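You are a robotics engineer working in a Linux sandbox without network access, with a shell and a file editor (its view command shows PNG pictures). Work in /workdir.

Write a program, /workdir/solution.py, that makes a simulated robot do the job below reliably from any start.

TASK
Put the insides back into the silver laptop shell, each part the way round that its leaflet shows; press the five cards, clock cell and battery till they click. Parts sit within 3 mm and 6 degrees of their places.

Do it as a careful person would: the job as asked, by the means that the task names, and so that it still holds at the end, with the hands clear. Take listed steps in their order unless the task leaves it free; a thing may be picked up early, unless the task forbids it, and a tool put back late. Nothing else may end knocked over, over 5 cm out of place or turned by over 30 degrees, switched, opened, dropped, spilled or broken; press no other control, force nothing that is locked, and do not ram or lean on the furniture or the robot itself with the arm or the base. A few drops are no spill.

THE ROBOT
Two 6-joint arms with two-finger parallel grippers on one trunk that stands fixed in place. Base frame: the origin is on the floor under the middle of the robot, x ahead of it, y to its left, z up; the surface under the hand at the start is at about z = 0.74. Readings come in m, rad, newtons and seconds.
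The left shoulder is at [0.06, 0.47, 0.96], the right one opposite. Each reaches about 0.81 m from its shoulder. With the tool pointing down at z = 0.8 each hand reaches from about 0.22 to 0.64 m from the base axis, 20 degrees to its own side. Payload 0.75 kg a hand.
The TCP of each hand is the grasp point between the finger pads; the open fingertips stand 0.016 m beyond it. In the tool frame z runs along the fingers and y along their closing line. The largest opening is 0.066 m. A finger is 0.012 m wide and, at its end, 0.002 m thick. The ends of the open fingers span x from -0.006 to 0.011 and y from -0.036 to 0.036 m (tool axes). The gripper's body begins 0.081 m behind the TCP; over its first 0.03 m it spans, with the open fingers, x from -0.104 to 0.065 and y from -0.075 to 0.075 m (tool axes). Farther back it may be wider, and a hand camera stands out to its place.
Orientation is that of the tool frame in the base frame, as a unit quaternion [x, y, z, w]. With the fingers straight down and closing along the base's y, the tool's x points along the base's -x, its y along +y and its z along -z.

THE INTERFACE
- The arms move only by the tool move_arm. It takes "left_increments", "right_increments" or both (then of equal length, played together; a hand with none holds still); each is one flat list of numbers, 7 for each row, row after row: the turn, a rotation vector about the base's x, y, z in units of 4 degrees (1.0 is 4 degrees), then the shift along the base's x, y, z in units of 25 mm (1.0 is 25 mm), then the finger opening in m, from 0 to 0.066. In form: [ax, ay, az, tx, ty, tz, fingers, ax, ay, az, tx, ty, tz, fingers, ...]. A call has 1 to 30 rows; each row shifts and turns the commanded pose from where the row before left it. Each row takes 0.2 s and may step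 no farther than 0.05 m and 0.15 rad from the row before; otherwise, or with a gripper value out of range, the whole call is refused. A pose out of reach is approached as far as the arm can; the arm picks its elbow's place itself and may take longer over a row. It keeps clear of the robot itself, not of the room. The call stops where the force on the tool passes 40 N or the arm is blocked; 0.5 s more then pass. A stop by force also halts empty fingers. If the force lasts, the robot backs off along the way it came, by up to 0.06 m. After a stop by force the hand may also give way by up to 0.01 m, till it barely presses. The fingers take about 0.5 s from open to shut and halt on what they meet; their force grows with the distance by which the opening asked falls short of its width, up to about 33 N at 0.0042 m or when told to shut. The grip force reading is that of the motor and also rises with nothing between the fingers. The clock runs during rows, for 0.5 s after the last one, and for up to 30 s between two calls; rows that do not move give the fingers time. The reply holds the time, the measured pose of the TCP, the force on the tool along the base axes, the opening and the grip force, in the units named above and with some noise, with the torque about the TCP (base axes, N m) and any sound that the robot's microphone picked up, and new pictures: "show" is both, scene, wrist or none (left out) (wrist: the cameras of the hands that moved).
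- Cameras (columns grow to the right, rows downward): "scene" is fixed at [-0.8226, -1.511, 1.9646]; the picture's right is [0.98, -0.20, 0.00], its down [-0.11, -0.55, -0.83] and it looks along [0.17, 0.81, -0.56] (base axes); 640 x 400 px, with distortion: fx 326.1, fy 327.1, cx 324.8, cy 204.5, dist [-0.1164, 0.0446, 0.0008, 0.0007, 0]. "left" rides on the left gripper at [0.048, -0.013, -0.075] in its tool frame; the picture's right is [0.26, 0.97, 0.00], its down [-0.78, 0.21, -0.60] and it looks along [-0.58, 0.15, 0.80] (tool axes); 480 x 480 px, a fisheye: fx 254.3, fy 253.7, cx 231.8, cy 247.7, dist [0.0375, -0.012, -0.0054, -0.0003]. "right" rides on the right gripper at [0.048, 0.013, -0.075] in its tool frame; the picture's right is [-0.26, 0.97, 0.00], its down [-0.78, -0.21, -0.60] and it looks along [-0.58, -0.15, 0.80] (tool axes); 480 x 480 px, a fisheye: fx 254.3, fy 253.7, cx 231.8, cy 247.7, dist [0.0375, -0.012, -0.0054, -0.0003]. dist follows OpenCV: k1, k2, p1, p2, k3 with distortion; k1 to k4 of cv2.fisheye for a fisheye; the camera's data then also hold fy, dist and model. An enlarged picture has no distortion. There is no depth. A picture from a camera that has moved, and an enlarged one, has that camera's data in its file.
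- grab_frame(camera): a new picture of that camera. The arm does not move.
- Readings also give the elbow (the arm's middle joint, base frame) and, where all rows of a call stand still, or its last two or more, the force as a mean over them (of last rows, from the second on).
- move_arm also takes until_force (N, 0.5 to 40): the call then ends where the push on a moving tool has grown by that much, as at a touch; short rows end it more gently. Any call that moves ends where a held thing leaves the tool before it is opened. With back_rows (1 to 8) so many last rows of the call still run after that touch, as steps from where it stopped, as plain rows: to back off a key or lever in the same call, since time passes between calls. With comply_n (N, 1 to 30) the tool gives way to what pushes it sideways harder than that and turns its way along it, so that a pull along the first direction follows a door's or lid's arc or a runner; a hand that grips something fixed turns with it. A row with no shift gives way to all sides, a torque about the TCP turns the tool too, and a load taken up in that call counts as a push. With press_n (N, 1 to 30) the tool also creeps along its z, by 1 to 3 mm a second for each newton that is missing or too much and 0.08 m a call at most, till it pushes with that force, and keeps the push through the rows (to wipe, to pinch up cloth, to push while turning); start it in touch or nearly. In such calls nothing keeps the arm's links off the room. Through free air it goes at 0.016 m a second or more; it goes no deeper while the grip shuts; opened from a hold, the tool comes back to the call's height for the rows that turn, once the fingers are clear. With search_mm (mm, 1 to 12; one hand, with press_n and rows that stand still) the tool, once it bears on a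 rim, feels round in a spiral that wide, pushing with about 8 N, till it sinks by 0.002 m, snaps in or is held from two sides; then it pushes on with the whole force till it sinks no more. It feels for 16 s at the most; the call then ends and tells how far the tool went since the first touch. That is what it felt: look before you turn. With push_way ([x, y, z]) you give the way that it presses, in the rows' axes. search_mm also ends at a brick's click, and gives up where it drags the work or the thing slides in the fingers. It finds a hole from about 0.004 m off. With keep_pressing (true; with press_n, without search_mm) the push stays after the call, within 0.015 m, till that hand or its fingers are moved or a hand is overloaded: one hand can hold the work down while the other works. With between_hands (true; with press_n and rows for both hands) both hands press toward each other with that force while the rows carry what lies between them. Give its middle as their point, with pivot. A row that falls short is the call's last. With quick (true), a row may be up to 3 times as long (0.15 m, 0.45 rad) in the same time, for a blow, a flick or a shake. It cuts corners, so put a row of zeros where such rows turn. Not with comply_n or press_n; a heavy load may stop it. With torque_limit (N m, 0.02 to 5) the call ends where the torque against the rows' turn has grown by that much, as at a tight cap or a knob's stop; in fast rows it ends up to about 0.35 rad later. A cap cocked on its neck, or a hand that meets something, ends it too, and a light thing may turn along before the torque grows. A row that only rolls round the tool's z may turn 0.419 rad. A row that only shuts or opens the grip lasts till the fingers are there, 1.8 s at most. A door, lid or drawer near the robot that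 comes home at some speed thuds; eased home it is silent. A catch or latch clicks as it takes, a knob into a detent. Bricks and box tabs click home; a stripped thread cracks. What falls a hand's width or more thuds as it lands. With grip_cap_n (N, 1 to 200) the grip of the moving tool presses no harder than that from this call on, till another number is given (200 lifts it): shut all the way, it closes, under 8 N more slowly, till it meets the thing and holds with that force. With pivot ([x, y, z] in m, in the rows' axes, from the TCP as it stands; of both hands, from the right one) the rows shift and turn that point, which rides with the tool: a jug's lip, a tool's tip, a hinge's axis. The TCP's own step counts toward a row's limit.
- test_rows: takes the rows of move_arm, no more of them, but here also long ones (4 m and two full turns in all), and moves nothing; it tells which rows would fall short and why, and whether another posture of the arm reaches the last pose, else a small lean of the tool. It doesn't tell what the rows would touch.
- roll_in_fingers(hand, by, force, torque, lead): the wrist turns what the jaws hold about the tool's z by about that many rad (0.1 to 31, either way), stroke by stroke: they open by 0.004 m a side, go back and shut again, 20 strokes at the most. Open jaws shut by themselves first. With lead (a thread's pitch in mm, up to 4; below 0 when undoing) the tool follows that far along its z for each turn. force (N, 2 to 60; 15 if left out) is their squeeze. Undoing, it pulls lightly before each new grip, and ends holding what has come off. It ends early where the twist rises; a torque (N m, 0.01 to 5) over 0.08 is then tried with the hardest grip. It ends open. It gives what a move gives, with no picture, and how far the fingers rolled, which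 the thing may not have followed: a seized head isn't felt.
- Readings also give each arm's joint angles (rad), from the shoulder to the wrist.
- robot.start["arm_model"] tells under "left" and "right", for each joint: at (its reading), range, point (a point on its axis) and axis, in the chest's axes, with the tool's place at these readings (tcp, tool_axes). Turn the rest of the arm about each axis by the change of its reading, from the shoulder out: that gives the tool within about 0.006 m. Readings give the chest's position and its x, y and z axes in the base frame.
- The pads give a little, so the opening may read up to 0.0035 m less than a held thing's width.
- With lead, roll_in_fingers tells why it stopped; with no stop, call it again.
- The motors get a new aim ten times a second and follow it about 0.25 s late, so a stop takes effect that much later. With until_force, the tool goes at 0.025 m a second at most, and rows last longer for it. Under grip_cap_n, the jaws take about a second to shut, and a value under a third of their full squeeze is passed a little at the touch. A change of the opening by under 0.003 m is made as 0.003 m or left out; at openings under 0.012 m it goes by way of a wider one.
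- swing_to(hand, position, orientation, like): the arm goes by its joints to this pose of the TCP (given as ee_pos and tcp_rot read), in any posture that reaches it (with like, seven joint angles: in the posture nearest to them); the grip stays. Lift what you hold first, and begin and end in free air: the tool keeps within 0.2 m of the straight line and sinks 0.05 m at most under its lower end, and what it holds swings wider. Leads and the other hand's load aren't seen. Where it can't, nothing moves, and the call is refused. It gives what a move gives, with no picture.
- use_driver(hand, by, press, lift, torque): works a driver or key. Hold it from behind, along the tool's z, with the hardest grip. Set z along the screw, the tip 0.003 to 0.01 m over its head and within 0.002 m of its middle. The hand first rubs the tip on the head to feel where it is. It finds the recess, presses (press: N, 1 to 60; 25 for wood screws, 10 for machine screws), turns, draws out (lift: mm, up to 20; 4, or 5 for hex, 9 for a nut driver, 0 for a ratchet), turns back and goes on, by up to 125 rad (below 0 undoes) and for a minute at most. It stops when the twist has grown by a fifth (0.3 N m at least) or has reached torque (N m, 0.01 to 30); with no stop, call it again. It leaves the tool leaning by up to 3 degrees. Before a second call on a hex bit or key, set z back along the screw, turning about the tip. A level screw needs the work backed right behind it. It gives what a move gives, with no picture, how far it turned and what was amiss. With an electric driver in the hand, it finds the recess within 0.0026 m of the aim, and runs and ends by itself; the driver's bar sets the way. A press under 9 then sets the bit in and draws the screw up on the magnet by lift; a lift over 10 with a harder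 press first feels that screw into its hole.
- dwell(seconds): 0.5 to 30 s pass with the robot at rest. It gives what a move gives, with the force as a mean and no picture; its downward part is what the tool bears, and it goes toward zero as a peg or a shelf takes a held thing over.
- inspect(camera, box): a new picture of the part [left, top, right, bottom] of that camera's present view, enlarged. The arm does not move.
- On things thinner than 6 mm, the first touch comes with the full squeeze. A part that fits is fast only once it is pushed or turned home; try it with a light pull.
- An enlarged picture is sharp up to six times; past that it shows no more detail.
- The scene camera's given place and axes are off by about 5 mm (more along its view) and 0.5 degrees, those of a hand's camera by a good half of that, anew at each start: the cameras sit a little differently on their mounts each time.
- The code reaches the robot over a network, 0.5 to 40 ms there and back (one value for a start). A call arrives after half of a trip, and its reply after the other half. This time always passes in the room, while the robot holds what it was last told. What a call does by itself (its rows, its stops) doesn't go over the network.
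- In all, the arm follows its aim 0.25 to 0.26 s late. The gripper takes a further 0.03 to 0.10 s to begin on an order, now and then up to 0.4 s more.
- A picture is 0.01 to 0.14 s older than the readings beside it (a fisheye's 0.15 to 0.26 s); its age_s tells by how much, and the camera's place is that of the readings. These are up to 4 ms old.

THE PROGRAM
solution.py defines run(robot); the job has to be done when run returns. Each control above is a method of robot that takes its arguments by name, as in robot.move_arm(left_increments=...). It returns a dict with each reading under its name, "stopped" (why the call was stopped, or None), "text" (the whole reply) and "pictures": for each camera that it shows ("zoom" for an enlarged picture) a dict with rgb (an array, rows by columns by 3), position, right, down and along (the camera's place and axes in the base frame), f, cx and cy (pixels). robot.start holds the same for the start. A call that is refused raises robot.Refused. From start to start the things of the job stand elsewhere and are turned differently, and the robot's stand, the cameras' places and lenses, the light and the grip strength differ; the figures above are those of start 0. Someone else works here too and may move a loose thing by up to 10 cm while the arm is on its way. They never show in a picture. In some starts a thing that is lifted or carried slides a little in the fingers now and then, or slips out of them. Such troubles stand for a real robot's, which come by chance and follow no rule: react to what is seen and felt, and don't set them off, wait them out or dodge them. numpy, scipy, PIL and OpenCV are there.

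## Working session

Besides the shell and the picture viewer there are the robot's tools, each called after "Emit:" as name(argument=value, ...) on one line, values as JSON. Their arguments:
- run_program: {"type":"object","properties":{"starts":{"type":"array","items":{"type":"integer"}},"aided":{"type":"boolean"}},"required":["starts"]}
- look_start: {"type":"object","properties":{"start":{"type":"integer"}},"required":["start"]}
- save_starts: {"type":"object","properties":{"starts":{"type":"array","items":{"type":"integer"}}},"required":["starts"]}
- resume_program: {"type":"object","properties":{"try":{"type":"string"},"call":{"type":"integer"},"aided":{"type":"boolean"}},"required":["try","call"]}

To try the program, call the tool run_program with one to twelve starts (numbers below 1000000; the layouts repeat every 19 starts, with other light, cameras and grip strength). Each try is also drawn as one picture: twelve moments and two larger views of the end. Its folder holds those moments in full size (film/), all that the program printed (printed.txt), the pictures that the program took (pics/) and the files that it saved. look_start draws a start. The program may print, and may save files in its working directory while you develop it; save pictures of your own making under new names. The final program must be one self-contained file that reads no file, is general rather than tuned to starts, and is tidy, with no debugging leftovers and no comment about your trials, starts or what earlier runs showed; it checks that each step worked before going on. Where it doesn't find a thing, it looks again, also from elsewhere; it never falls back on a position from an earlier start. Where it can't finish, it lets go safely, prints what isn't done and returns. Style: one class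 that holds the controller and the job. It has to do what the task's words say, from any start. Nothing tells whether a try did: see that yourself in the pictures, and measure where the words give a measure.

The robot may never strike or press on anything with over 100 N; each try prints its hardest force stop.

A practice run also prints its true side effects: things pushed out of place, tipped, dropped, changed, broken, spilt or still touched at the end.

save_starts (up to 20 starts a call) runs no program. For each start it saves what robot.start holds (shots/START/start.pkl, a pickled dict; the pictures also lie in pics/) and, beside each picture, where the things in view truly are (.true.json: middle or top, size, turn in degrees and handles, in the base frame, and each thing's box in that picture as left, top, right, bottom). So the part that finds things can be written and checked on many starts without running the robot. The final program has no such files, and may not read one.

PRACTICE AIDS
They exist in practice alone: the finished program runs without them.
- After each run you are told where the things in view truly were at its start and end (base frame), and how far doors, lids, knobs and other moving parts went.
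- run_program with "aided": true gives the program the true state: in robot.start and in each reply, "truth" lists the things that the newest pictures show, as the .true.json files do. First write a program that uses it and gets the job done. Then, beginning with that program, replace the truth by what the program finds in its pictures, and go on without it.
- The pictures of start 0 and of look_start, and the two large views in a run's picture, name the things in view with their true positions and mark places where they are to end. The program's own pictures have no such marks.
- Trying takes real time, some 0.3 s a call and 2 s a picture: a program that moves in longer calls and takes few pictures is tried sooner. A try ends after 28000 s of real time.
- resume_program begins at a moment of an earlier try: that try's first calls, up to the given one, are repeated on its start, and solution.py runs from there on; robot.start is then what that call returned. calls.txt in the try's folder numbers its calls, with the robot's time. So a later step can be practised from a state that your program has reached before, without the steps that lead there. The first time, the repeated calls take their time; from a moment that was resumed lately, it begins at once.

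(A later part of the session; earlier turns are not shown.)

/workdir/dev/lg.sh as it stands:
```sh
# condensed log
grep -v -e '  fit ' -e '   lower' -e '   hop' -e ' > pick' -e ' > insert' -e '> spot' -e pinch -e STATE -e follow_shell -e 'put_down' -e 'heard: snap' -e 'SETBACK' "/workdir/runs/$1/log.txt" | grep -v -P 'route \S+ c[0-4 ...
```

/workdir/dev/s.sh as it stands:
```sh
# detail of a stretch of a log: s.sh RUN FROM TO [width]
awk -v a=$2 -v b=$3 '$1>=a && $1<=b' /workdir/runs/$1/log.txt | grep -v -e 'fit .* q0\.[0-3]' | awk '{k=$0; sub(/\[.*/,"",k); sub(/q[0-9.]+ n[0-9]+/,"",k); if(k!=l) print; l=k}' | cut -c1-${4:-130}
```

```bash
cd /workdir && F='grep -v -e inspect.*True -e press.*True -e marking'; bash dev/lg.sh 057_start13 135 | $F | grep -v -P '^\d+   at ' | head -120
```

```text
0 START 13
0  > calibrate
21    TEXT left hand out of reach, approached as far as the arm can: row 23 (row 23: the arm would meet the robot's body; short by 0.00
45  > sweep
85 LETGO RuntimeError: it has moved
90    examine blower False q0.10 [233.4 597.4 0.7 | -0.1 0.5 -96.4] [([0.227, 0.683, 0.745], -97.0, 0)]
92  > sweep
128 LETGO RuntimeError: it was not found
197    route chip c8.4 right w35 tip[-0.  -0.6 -0.1] lean6 RELAY [330.7 -4.2 5.6 | -0.0 -0.0 176.5] 
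206    route chip c8.1 right w35 tip[ 0.3 -0.3  0.5] lean6 RELAY [330.7 -4.2 5.6 | -0.0 -0.0 176.5] 
233    STOPPED stopped in row 4 (left hand): the held thing left the tool; the commanded pose is now the measured one
233 LETGO RuntimeError: it slipped out of the fingers
238    examine chip True q0.90 [326.2 -5.4 8.2 | -0.1 0.8 176.3] [([0.324, -0.005, 0.746], 176.0, 0)]
245    STOPPED stopped in row 4 (left hand): the held thing left the tool; the commanded pose is now the measured one
245 LETGO RuntimeError: it slipped out of the fingers
250    examine chip True q0.89 [318.5 -5.3 8.5 | -1.5 -0.7 174.0] [([0.316, -0.004, 0.746], 174.0, 0)]
283    route memory c8.2 right w30 tip[-0.  -0.4  0.2] lean6 RELAY [331.2 -4.5 5.6 | -0.0 -0.0 176.6] 
292    route memory c8.0 right w30 tip[ 0.1  0.7 -0.7] lean6 RELAY [331.2 -4.5 5.6 | -0.0 -0.0 176.6] 
497    inspect cell False [1.1 -1.6 3.8 | 1.6 4.4 60.1][1.3 -1.4 4.1 | 3.8 2.8 60.1]
508 LETGO RuntimeError: the fingers missed it
514    inspect cell False [5.4 -5.6 8.6 | 4.5 3.7 60.3][1.3 -1.8 4.1 | 2.1 4.9 60.4]
533    STOPPED stopped in row 4 (left hand): the held thing left the tool; the commanded pose is now the measured one
533 LETGO RuntimeError: it slipped out of the fingers
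540    examine cell True q0.57 [280.2 118.5 26.2 | 1.6 0.1 -33.4] []
543 LETGO RuntimeError: it has moved
752  > sweep
796    shove left 106.6 to [372.3 443.9 1.1 | -0.2 0.2 -93.5]
803    shove left 129.9 to [358.5 314.1 1.5 | -0.1 0.4 -93.5]
805  > stand_up caddy
817  > stand_up caddy
829  > stand_up caddy
847    shove left 54.6 to [409.6 282.3 1.9 | 0.1 0.4 -91.6]
849  > stand_up caddy
861  > stand_up caddy
873  > stand_up caddy
885  > stand_up caddy
903    shove left 54.3 to [344.6 231.7 1.3 | 0.0 0.3 -93.1]
905  > stand_up caddy
917  > stand_up caddy
929  > stand_up caddy
948    shove left 56.3 to [393.2 204.5 1.3 | 0.0 0.1 -90.3]
950  > stand_up caddy
963  > stand_up caddy
975  > stand_up caddy
992    shove left 61.5 to [332.9 177.3 1.6 | 0.0 0.1 -91.2]
994  > stand_up caddy
1007  > stand_up caddy
1020  > stand_up caddy
1037    shove left 47.8 to [372.0 156.5 1.1 | 0.0 0.1 -88.6]
1039  > stand_up caddy
1052    route upright caddy c0.5 left w9 tip[-0.  -0.1 48.5] lean6 
1061    route upright caddy c0.3 left w9 tip[ 0.6  0.2 49.5] lean6 
1080  > lay_down left
1088    examine drive False q0.34 [292.8 -228.7 1.4 | 0.6 -0.2 -6.7] [([0.292, -0.326, 0.747], -89.0, 0)]
1092  > stand_up drive
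1104    route upright drive c0.4 right w13 tip[ -0.    0.1 104.5] lean6 
1113    route upright drive c0.2 right w13 tip[ -0.5   2.5 105.6] lean7 
1159  > lay_down right
1164    inspect drive False [-19.0 0.4 0.1 | -0.3 0.9 -0.1][-19.0 0.4 0.1 | -0.3 0.9 -0.1]
1166  > nudge drive
1171    shove right 20.6 to [351.7 -186.4 4.3 | -0.6 0.4 90.0]
1214    route speaker cinf left w24 tip[-0.   0.7  6.9] lean36 
1214    route speaker cinf left w36 tip[0.4 0.6 6.9] lean36 
1214  > make_room speaker
1217    route battery c8.1 left w49 tip[-89.    0.3  12.4] lean36 RELAY [496.4 200.5 2.9 | -0.1 -0.5 -80.1] TOW
1232    route speaker cinf left w24 tip[-0.   0.7  6.9] lean36 
1232    route speaker cinf left w36 tip[0.4 0.6 6.9] lean36 
1232  > make_room speaker
1232 LETGO RuntimeError: there is no way to bring it to its place
1236    route speaker cinf left w24 tip[-0.   0.7  6.9] lean36 
1236    route speaker cinf left w36 tip[0.4 0.6 6.9] lean36 
1236  > make_room speaker
1236 LETGO RuntimeError: there is no way to bring it to its place
1240    route speaker cinf left w24 tip[-0.   0.7  6.9] lean36 
1240    route speaker cinf left w36 tip[0.3 0.5 6.5] lean30 
1240  > make_room speaker
1240 LETGO RuntimeError: there is no way to bring it to its place
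1244    route speaker cinf left w24 tip[-0.   0.7  6.9] lean36 
1244    route speaker cinf left w36 tip[0.3 0.5 6.5] lean30 
1244  > make_room speaker
1244 LETGO RuntimeError: there is no way to bring it to its place
1248    examine battery False q0.36 [508.2 197.4 3.7 | -0.9 -0.4 -72.9] [([0.51, 0.199, 0.749], -69.0, 0)]
1301    examine hinge False q0.00 [574.7 264.7 3.7 | -0.1 -0.1 90.2] [([0.724, 0.394, 0.766], -167.0, 0), ([0.523, 0.295, 0.752], 84.0,
1304    examine hinge False q0.00 [574.8 263.1 3.9 | -0.3 -0.3 89.9] [([0.724, 0.394, 0.766], -167.0, 0), ([0.523, 0.295, 0.752], 84.0,
1306  > sweep
1342 LETGO RuntimeError: it was not found
1346    examine hinge True q0.86 [726.7 391.8 3.0 | -0.5 -0.1 13.0] [([0.724, 0.394, 0.766], -167.0, 0), ([0.523, 0.295, 0.752], 84.0, 
1346    route hinge c5.3 left w12 tip[12.7 -0.  27.9] lean36 RELAY [365.9 73.0 5.6 | 0.0 -0.0 0.2] 
1359    route hinge c4.1 left w12 tip[11.8 -0.4 25.5] lean35 RELAY [365.9 73.0 5.6 | 0.0 -0.0 0.2] 
1376    examine hinge True q0.86 [366.4 73.3 4.8 | 0.4 0.1 0.5] [([0.364, 0.074, 0.77], -180.0, 0), ([0.523, 0.295, 0.752], 84.0, 105)]
1410  > review
1437  > sweep
1473  > sweep
1509 LETGO RuntimeError: it was not found
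1555    inspect speaker False [0.2 0.9 1.5 | -1.9 -7.8 179.8][0.2 0.9 1.5 | -1.9 -7.8 179.8]
1597    inspect speaker False [0.2 0.8 1.7 | 5.0 -0.8 -0.1][0.2 0.7 1.7 | 4.7 -0.8 -0.1]
1646  > sweep
1682 LETGO RuntimeError: it was not found
1684  > review
1716  > sweep
1752  > sweep
1788 LETGO RuntimeError: it was not found
1790  > sweep
```

View /workdir/runs/057_start13/film.png

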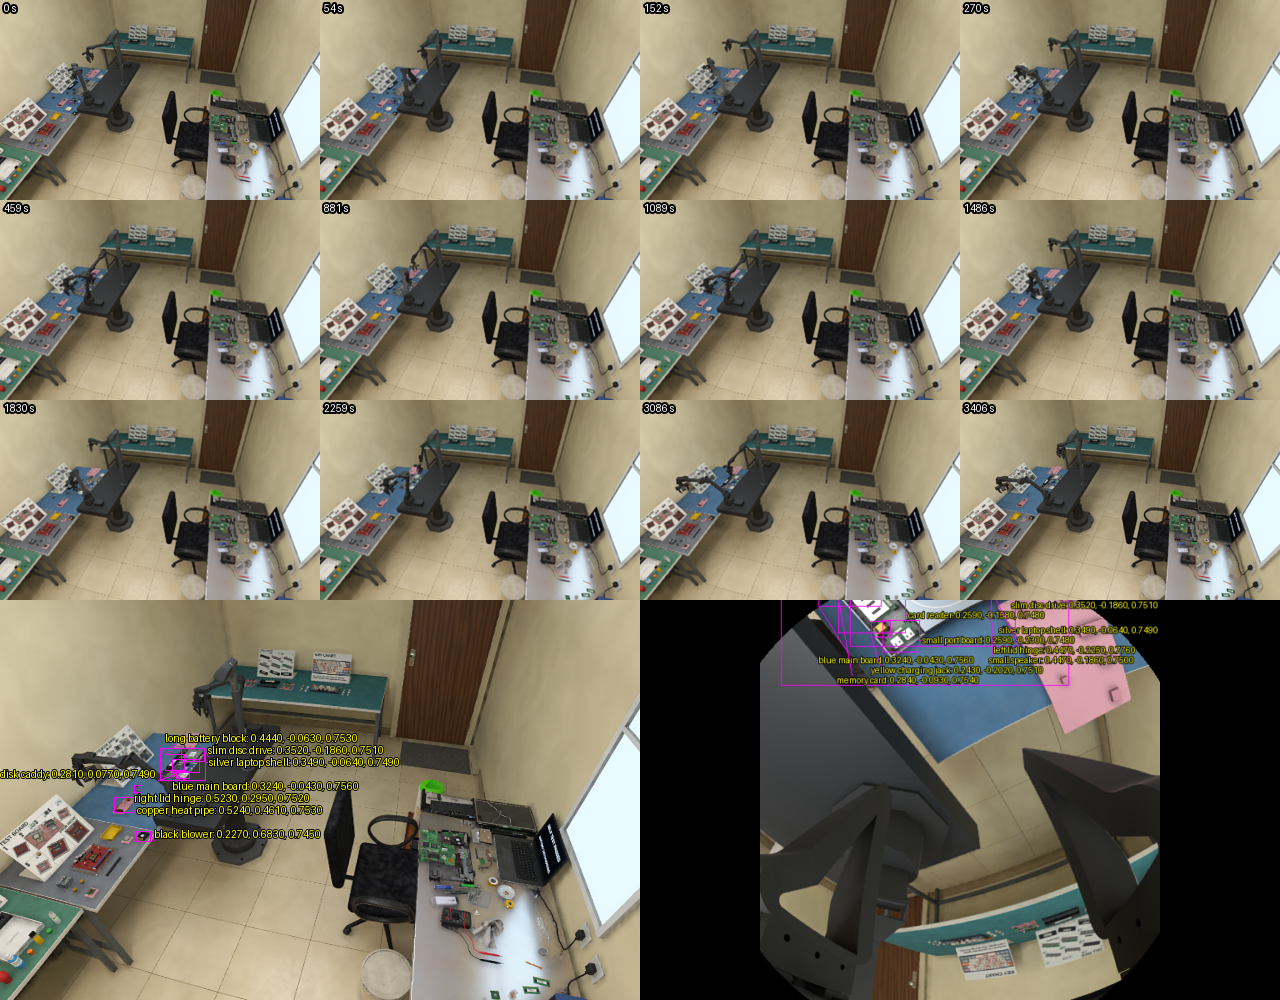

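```bash
cd /workdir && bash dev/s.sh 057_start13 803 831 170 | grep -v STATE; F='grep -v -e inspect.*True -e press.*True -e marking'; bash dev/lg.sh 057_start14 135 | $F | grep -v -P '^\d+   at ' | head -90
```

```text
803    shove left 129.9 to [358.5 314.1 1.5 | -0.1 0.4 -93.5]
805   at [360.9 313.8 1.3 | -0.3 0.6 -93.8] ([0.358, 0.315, 0.745], -94.0, 0)
805  > stand_up caddy
808    lower h -0.3 miss [ 1.  -0.4  0.3  4.7] bear 3.6/5.4
813  > follow_shell
815      fit ? q0.90 n907 [5.4 -1.0 -0.6 | -0.0 -0.0 0.7] z1.1
817      fit caddy q0.98 n201 [-1.8 -0.8 0.3 | -0.1 0.3 0.6] z2.0
817   at [360.1 315.6 2.0 | 0.1 0.3 -92.9] ([0.357, 0.317, 0.745], -93.0, 0)
817  > stand_up caddy
820    lower h 0.0 miss [ 1.8 -0.7 -0.   4.1] bear 3.1/5.9
825  > follow_shell
827      fit ? q0.91 n889 [9.5 -0.8 -0.7 | 0.0 -0.0 0.5] z0.9
829      fit caddy q0.99 n201 [6.7 -0.9 -0.2 | -0.1 0.3 0.3] z1.4
829   at [358.9 309.0 1.4 | 0.1 0.3 -92.5] ([0.357, 0.31, 0.745], -92.0, 0)
829  > stand_up caddy
0 START 14
0  > calibrate
44  > sweep
82    examine blower False q0.18 [234.0 420.0 0.9 | 0.5 -0.5 -112.3] [([0.228, 0.493, 0.745], 159.0, 0)]
553  > sweep
598    shove left 147.1 to [370.3 329.6 0.3 | -0.0 0.1 -96.3]
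600    examine caddy False q0.21 [382.0 327.3 -0.2 | 0.1 -0.0 86.0] [([0.342, 0.32, 0.745], -156.0, 0)]
609    shove left 103.1 to [400.3 228.8 0.4 | -0.1 0.5 -113.7]
616    shove left 56.5 to [381.7 185.5 0.4 | -0.4 0.5 -91.1]
618  > stand_up caddy
630    route upright caddy c0.4 left w9 tip[-0.  -0.1 48.5] lean6 
640    route upright caddy c0.2 left w9 tip[-0.4  0.1 49.4] lean6 
661  > lay_down left
673    shove right 71.6 to [324.5 -291.0 -1.2 | -0.3 0.2 89.6]
676  > stand_up drive
695    shove right 17.3 to [319.6 -281.4 0.9 | -0.3 0.3 88.5]
697  > stand_up drive
715    shove right 17.5 to [314.6 -265.9 -0.3 | -0.1 0.2 87.1]
717  > stand_up drive
736    shove right 18.7 to [321.2 -249.0 0.5 | -0.0 -0.0 85.5]
738  > stand_up drive
755    shove right 18.0 to [317.2 -231.1 0.1 | -0.4 0.4 83.9]
757  > stand_up drive
774    shove right 18.0 to [324.9 -214.7 -1.5 | 0.1 0.1 82.1]
776  > stand_up drive
793    shove right 17.8 to [321.0 -195.4 0.4 | -0.2 0.2 80.5]
795  > stand_up drive
812    shove right 19.1 to [329.3 -178.9 -1.0 | 0.4 -0.2 78.9]
814  > stand_up drive
832    shove right 18.2 to [325.9 -161.1 -0.5 | 0.2 0.1 77.3]
834  > stand_up drive
851    shove right 19.3 to [323.6 -144.0 -0.0 | -0.1 0.6 75.9]
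853  > stand_up drive
871    shove right 19.2 to [332.4 -130.6 -0.7 | 0.2 0.1 74.4]
873  > stand_up drive
891    shove right 18.0 to [330.5 -115.9 -0.2 | -0.1 0.2 73.2]
893  > stand_up drive
912    shove right 18.7 to [328.1 -110.2 0.3 | 0.1 0.1 72.1]
914  > stand_up drive
926  > make_room drive
926 LETGO RuntimeError: there is no way to bring it to its place
937    shove right 17.8 to [336.4 -90.5 -0.8 | 0.1 0.2 70.6]
939  > stand_up drive
952    route upright drive c0.6 right w13 tip[ -0.    0.3 105. ] lean12 
963    route upright drive c0.3 right w13 tip[ -1.1  -0.4 104.7] lean12 
1065  > lay_down right
1071    inspect drive False [-20.8 5.6 5.0 | 5.1 0.3 3.1][-20.8 5.6 5.0 | 5.1 0.3 3.1]
1073  > nudge drive
1080    shove left 10.7 to [424.7 5.4 8.9 | 4.5 3.3 72.1]
1082    inspect drive False [-19.3 -0.4 -0.8 | 0.1 0.4 -0.1][-19.3 -0.4 -0.8 | 0.1 0.4 -0.1]
1084  > nudge drive
1091    shove right 21.1 to [428.2 28.3 2.9 | -0.1 0.0 69.0]
1097    examine hinge False q0.32 [619.7 191.4 0.4 | 0.0 0.0 -84.1] [([0.633, 0.195, 0.766], 70.0, 0), ([0.609, 0.399, 0.766], -106.0, 
1101    route hinge c4.6 left w6 tip[12.   0.4 26.5] lean-18 RELAY [280.8 149.2 0.5 | 0.0 0.0 -51.1] 
1112    route hinge c3.9 left w6 tip[12.   0.  26.7] lean-19 RELAY [280.8 149.2 0.5 | 0.0 0.0 -51.1] 
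1133    route speaker c3.9 left w24 tip[0.1 1.3 7.4] lean31 RELAY [466.3 463.4 0.5 | -0.0 0.0 -171.1] 
1185    route speaker c5.0 right w38 tip[0.3 0.  7. ] lean-12 RELAY [287.1 -78.9 0.4 | 0.0 0.0 -21.1] 
1194    route speaker c4.5 right w38 tip[ 0.9 -0.2  7.4] lean-12 RELAY [287.1 -78.9 0.4 | 0.0 0.0 -21.1] 
1245    route battery cinf left w49 tip[-19.1  -0.2   5.7] lean-48 
1245  > make_room battery
1245 LETGO RuntimeError: there is no way to bring it to its place
1249    route battery cinf left w49 tip[-19.1  -0.2   5.7] lean-48 
1249  > make_room battery
1249 LETGO RuntimeError: there is no way to bring it to its place
1253    route battery cinf left w49 tip[-19.1  -0.2   5.7] lean-48 
1253  > make_room battery
1253 LETGO RuntimeError: there is no way to bring it to its place
1257    route battery cinf left w49 tip[-19.1  -0.2   5.7] lean-48 
1257  > make_room battery
1257 LETGO RuntimeError: there is no way to bring it to its place
1339  > review
1381  > sweep
1419    route battery cinf left w59 tip[-19.4  -0.4  12.4] lean-36 
1419  > make_room battery
1419 LETGO RuntimeError: there is no way to bring it to its place
1425    route battery cinf left w59 tip[-19.4  -0.4  12.4] lean-36 
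1425  > make_room battery
1425 LETGO RuntimeError: there is no way to bring it to its place
1430    route battery cinf left w49 tip[-19.1  -0.2   5.7] lean-48 
1430  > make_room battery
1430 LETGO RuntimeError: there is no way to bring it to its place
1434    route battery cinf left w49 tip[-19.1  -0.2   5.7] lean-48 
1434  > make_room battery
1434 LETGO RuntimeError: there is no way to bring it to its place
1436  > review
1477  > sweep
1515    route battery cinf left w59 tip[-19.4  -0.4  12.4] lean-36 
1515  > make_room battery
1515 LETGO RuntimeError: there is no way to bring it to its place
1521    route battery cinf left w59 tip[-19.4  -0.4  12.4] lean-36 
```

```bash
cd /workdir && F='grep -v -e inspect.*True -e press.*True -e marking'; for s in 15 16 17; do bash dev/lg.sh 057_start$s 125 | $F | grep -v -P '^\d+   at ' | grep -v -e 'route .*RELAY' -e 'route upright' | head -70; done
```

```text
0 START 15
0  > calibrate
45  > sweep
646    STOPPED stopped in row 4 (right hand): the held thing left the tool; the commanded pose is now the measured one
652  > sweep
696    shove left 117.3 to [310.7 461.0 -1.6 | -0.5 0.4 -58.4]
704    shove left 176.7 to [359.5 304.5 -1.6 | -0.2 0.7 -93.1]
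706  > stand_up caddy
756  > lay_down left
768    shove right 38.7 to [307.5 -177.0 -1.6 | 0.1 0.2 87.6]
771  > stand_up drive
807  > lay_down right
813    inspect drive False [-18.0 0.3 -0.8 | 0.1 0.1 -0.5][-18.0 0.3 -0.8 | 0.1 0.1 -0.5]
815  > nudge drive
821    shove right 20.4 to [377.0 -33.8 2.1 | 0.1 0.1 86.1]
1139    examine hinge False q0.01 [278.5 -149.6 0.7 | -0.1 0.8 -3.2] [([0.483, 0.244, 0.776], -92.0, 0), ([0.337, -0.195, 0.7
1178  > review
1221 LETGO NoneType: None
0 START 16
0  > calibrate
45  > sweep
85 LETGO RuntimeError: it has moved
90    examine blower False q0.06 [228.5 514.9 0.2 | 0.4 1.1 86.8] [([0.237, 0.603, 0.745], -14.0, 0)]
131    route jack c5.7 right w12 tip[-0.  -0.7  9.4] lean36 
395    inspect memory False [0.1 0.3 3.7 | -0.4 -0.5 4.2][0.1 0.3 3.7 | -0.4 -0.5 4.2]
404    STOPPED stopped in row 4 (left hand): the held thing left the tool; the commanded pose is now the measured one
404 LETGO RuntimeError: it slipped out of the fingers
412    inspect memory False [-0.3 -0.1 3.4 | -0.2 -0.1 4.7][-0.3 -0.1 3.4 | -0.2 -0.1 4.7]
414    examine memory True q0.85 [318.1 79.8 15.9 | -0.8 -0.0 -90.1] [([0.316, 0.081, 0.757], -89.0, 0)]
691    STOPPED stopped in row 4 (right hand): the held thing left the tool; the commanded pose is now the measured one
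697  > sweep
743    shove left 171.5 to [244.0 457.0 -2.4 | -0.1 0.2 -4.8]
745    examine caddy False q0.00 [237.1 457.8 -2.2 | -0.1 0.2 -6.0] [([0.333, 0.567, 0.745], 71.0, 0)]
755    shove left 126.8 to [372.9 447.9 -2.4 | 0.3 -0.0 -80.7]
757    examine caddy False q0.31 [367.9 457.5 -2.6 | 0.2 -0.0 -79.3] [([0.386, 0.434, 0.745], -10.0, 0)]
767    shove left 97.9 to [341.8 351.5 -2.1 | -0.2 0.6 -84.4]
769    examine caddy False q0.08 [340.7 364.8 -2.1 | -0.3 0.6 -84.8] [([0.387, 0.424, 0.745], -13.0, 0)]
779    shove left 63.4 to [338.3 441.0 -2.2 | -0.7 0.4 -42.0]
786    shove left 142.9 to [392.9 321.5 -2.0 | -0.3 0.9 -94.5]
794    shove left 31.1 to [382.7 362.9 -1.4 | -0.6 0.5 -76.1]
801    shove left 41.9 to [392.9 321.5 -1.5 | -0.7 0.6 -94.5]
808    shove left 33.2 to [386.0 367.2 -1.4 | -0.6 0.6 -91.7]
816    shove left 45.1 to [392.9 321.5 -1.8 | -1.0 0.6 -94.5]
818  > stand_up caddy
881  > lay_down left
893    shove right 51.9 to [306.4 -147.5 -0.6 | -0.0 0.2 85.8]
896  > stand_up drive
1026  > lay_down right
1032    inspect drive False [-17.4 0.2 -0.5 | 0.0 0.0 -0.6][-17.4 0.2 -0.5 | 0.0 0.0 -0.6]
1034  > nudge drive
1039    shove right 20.0 to [378.2 -14.6 2.8 | -0.5 0.1 84.3]
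1290 LETGO RuntimeError: it did not click
1297    inspect battery False [2.5 1.4 4.0 | -0.5 -2.4 0.5][2.5 1.4 4.0 | -0.5 -2.4 0.5]
1421    STOPPED stopped in row 8 (left hand): the force on the tool passed its limit at 40 N (the readings are from after the
1422 LETGO RuntimeError: it did not click
1426    inspect battery False [3.7 1.8 3.4 | 1.0 -0.9 0.4][3.6 1.9 3.2 | 1.1 -0.6 0.4]
1546    STOPPED stopped in row 4 (left hand): the held thing left the tool; the commanded pose is now the measured one
1546 LETGO RuntimeError: it slipped out of the fingers
1667  > review
1714 LETGO NoneType: None
0 START 17
0  > calibrate
45  > sweep
594  > sweep
639    shove left 147.9 to [274.0 426.3 0.1 | -0.2 0.1 -21.6]
641    examine caddy False q0.24 [283.0 436.6 -1.3 | 0.2 0.1 158.3] [([0.281, 0.424, 0.745], 27.0, 0)]
650    shove left 99.1 to [282.4 327.2 -0.0 | -0.1 0.2 -62.3]
652    examine caddy False q0.34 [279.1 340.8 -0.0 | -0.1 0.2 -61.1] [([0.295, 0.327, 0.745], -23.0, 0)]
661    shove left 94.7 to [349.9 265.6 -0.2 | 0.0 0.3 -93.6]
663  > stand_up caddy
801  > lay_down left
816    shove right 88.5 to [289.6 -352.9 -1.0 | -0.0 0.2 45.6]
824    shove right 27.2 to [279.3 -323.3 -1.2 | -0.2 0.5 56.3]
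831    shove right 137.8 to [319.2 -207.1 -0.9 | -0.1 0.3 86.7]
833  > stand_up drive
851    shove right 20.6 to [317.1 -204.6 -1.1 | 0.1 -0.0 86.3]
853  > stand_up drive
870    shove right 20.3 to [314.5 -198.8 -0.9 | -0.0 0.1 85.7]
872  > stand_up drive
916  > lay_down right
922    inspect drive False [-15.1 0.2 -0.8 | -0.0 0.2 -0.4][-15.1 0.2 -0.8 | -0.0 0.2 -0.4]
924  > nudge drive
929    shove right 17.5 to [337.9 -59.9 3.3 | -0.0 0.2 84.5]
1257  > review
1305 LETGO NoneType: None
```

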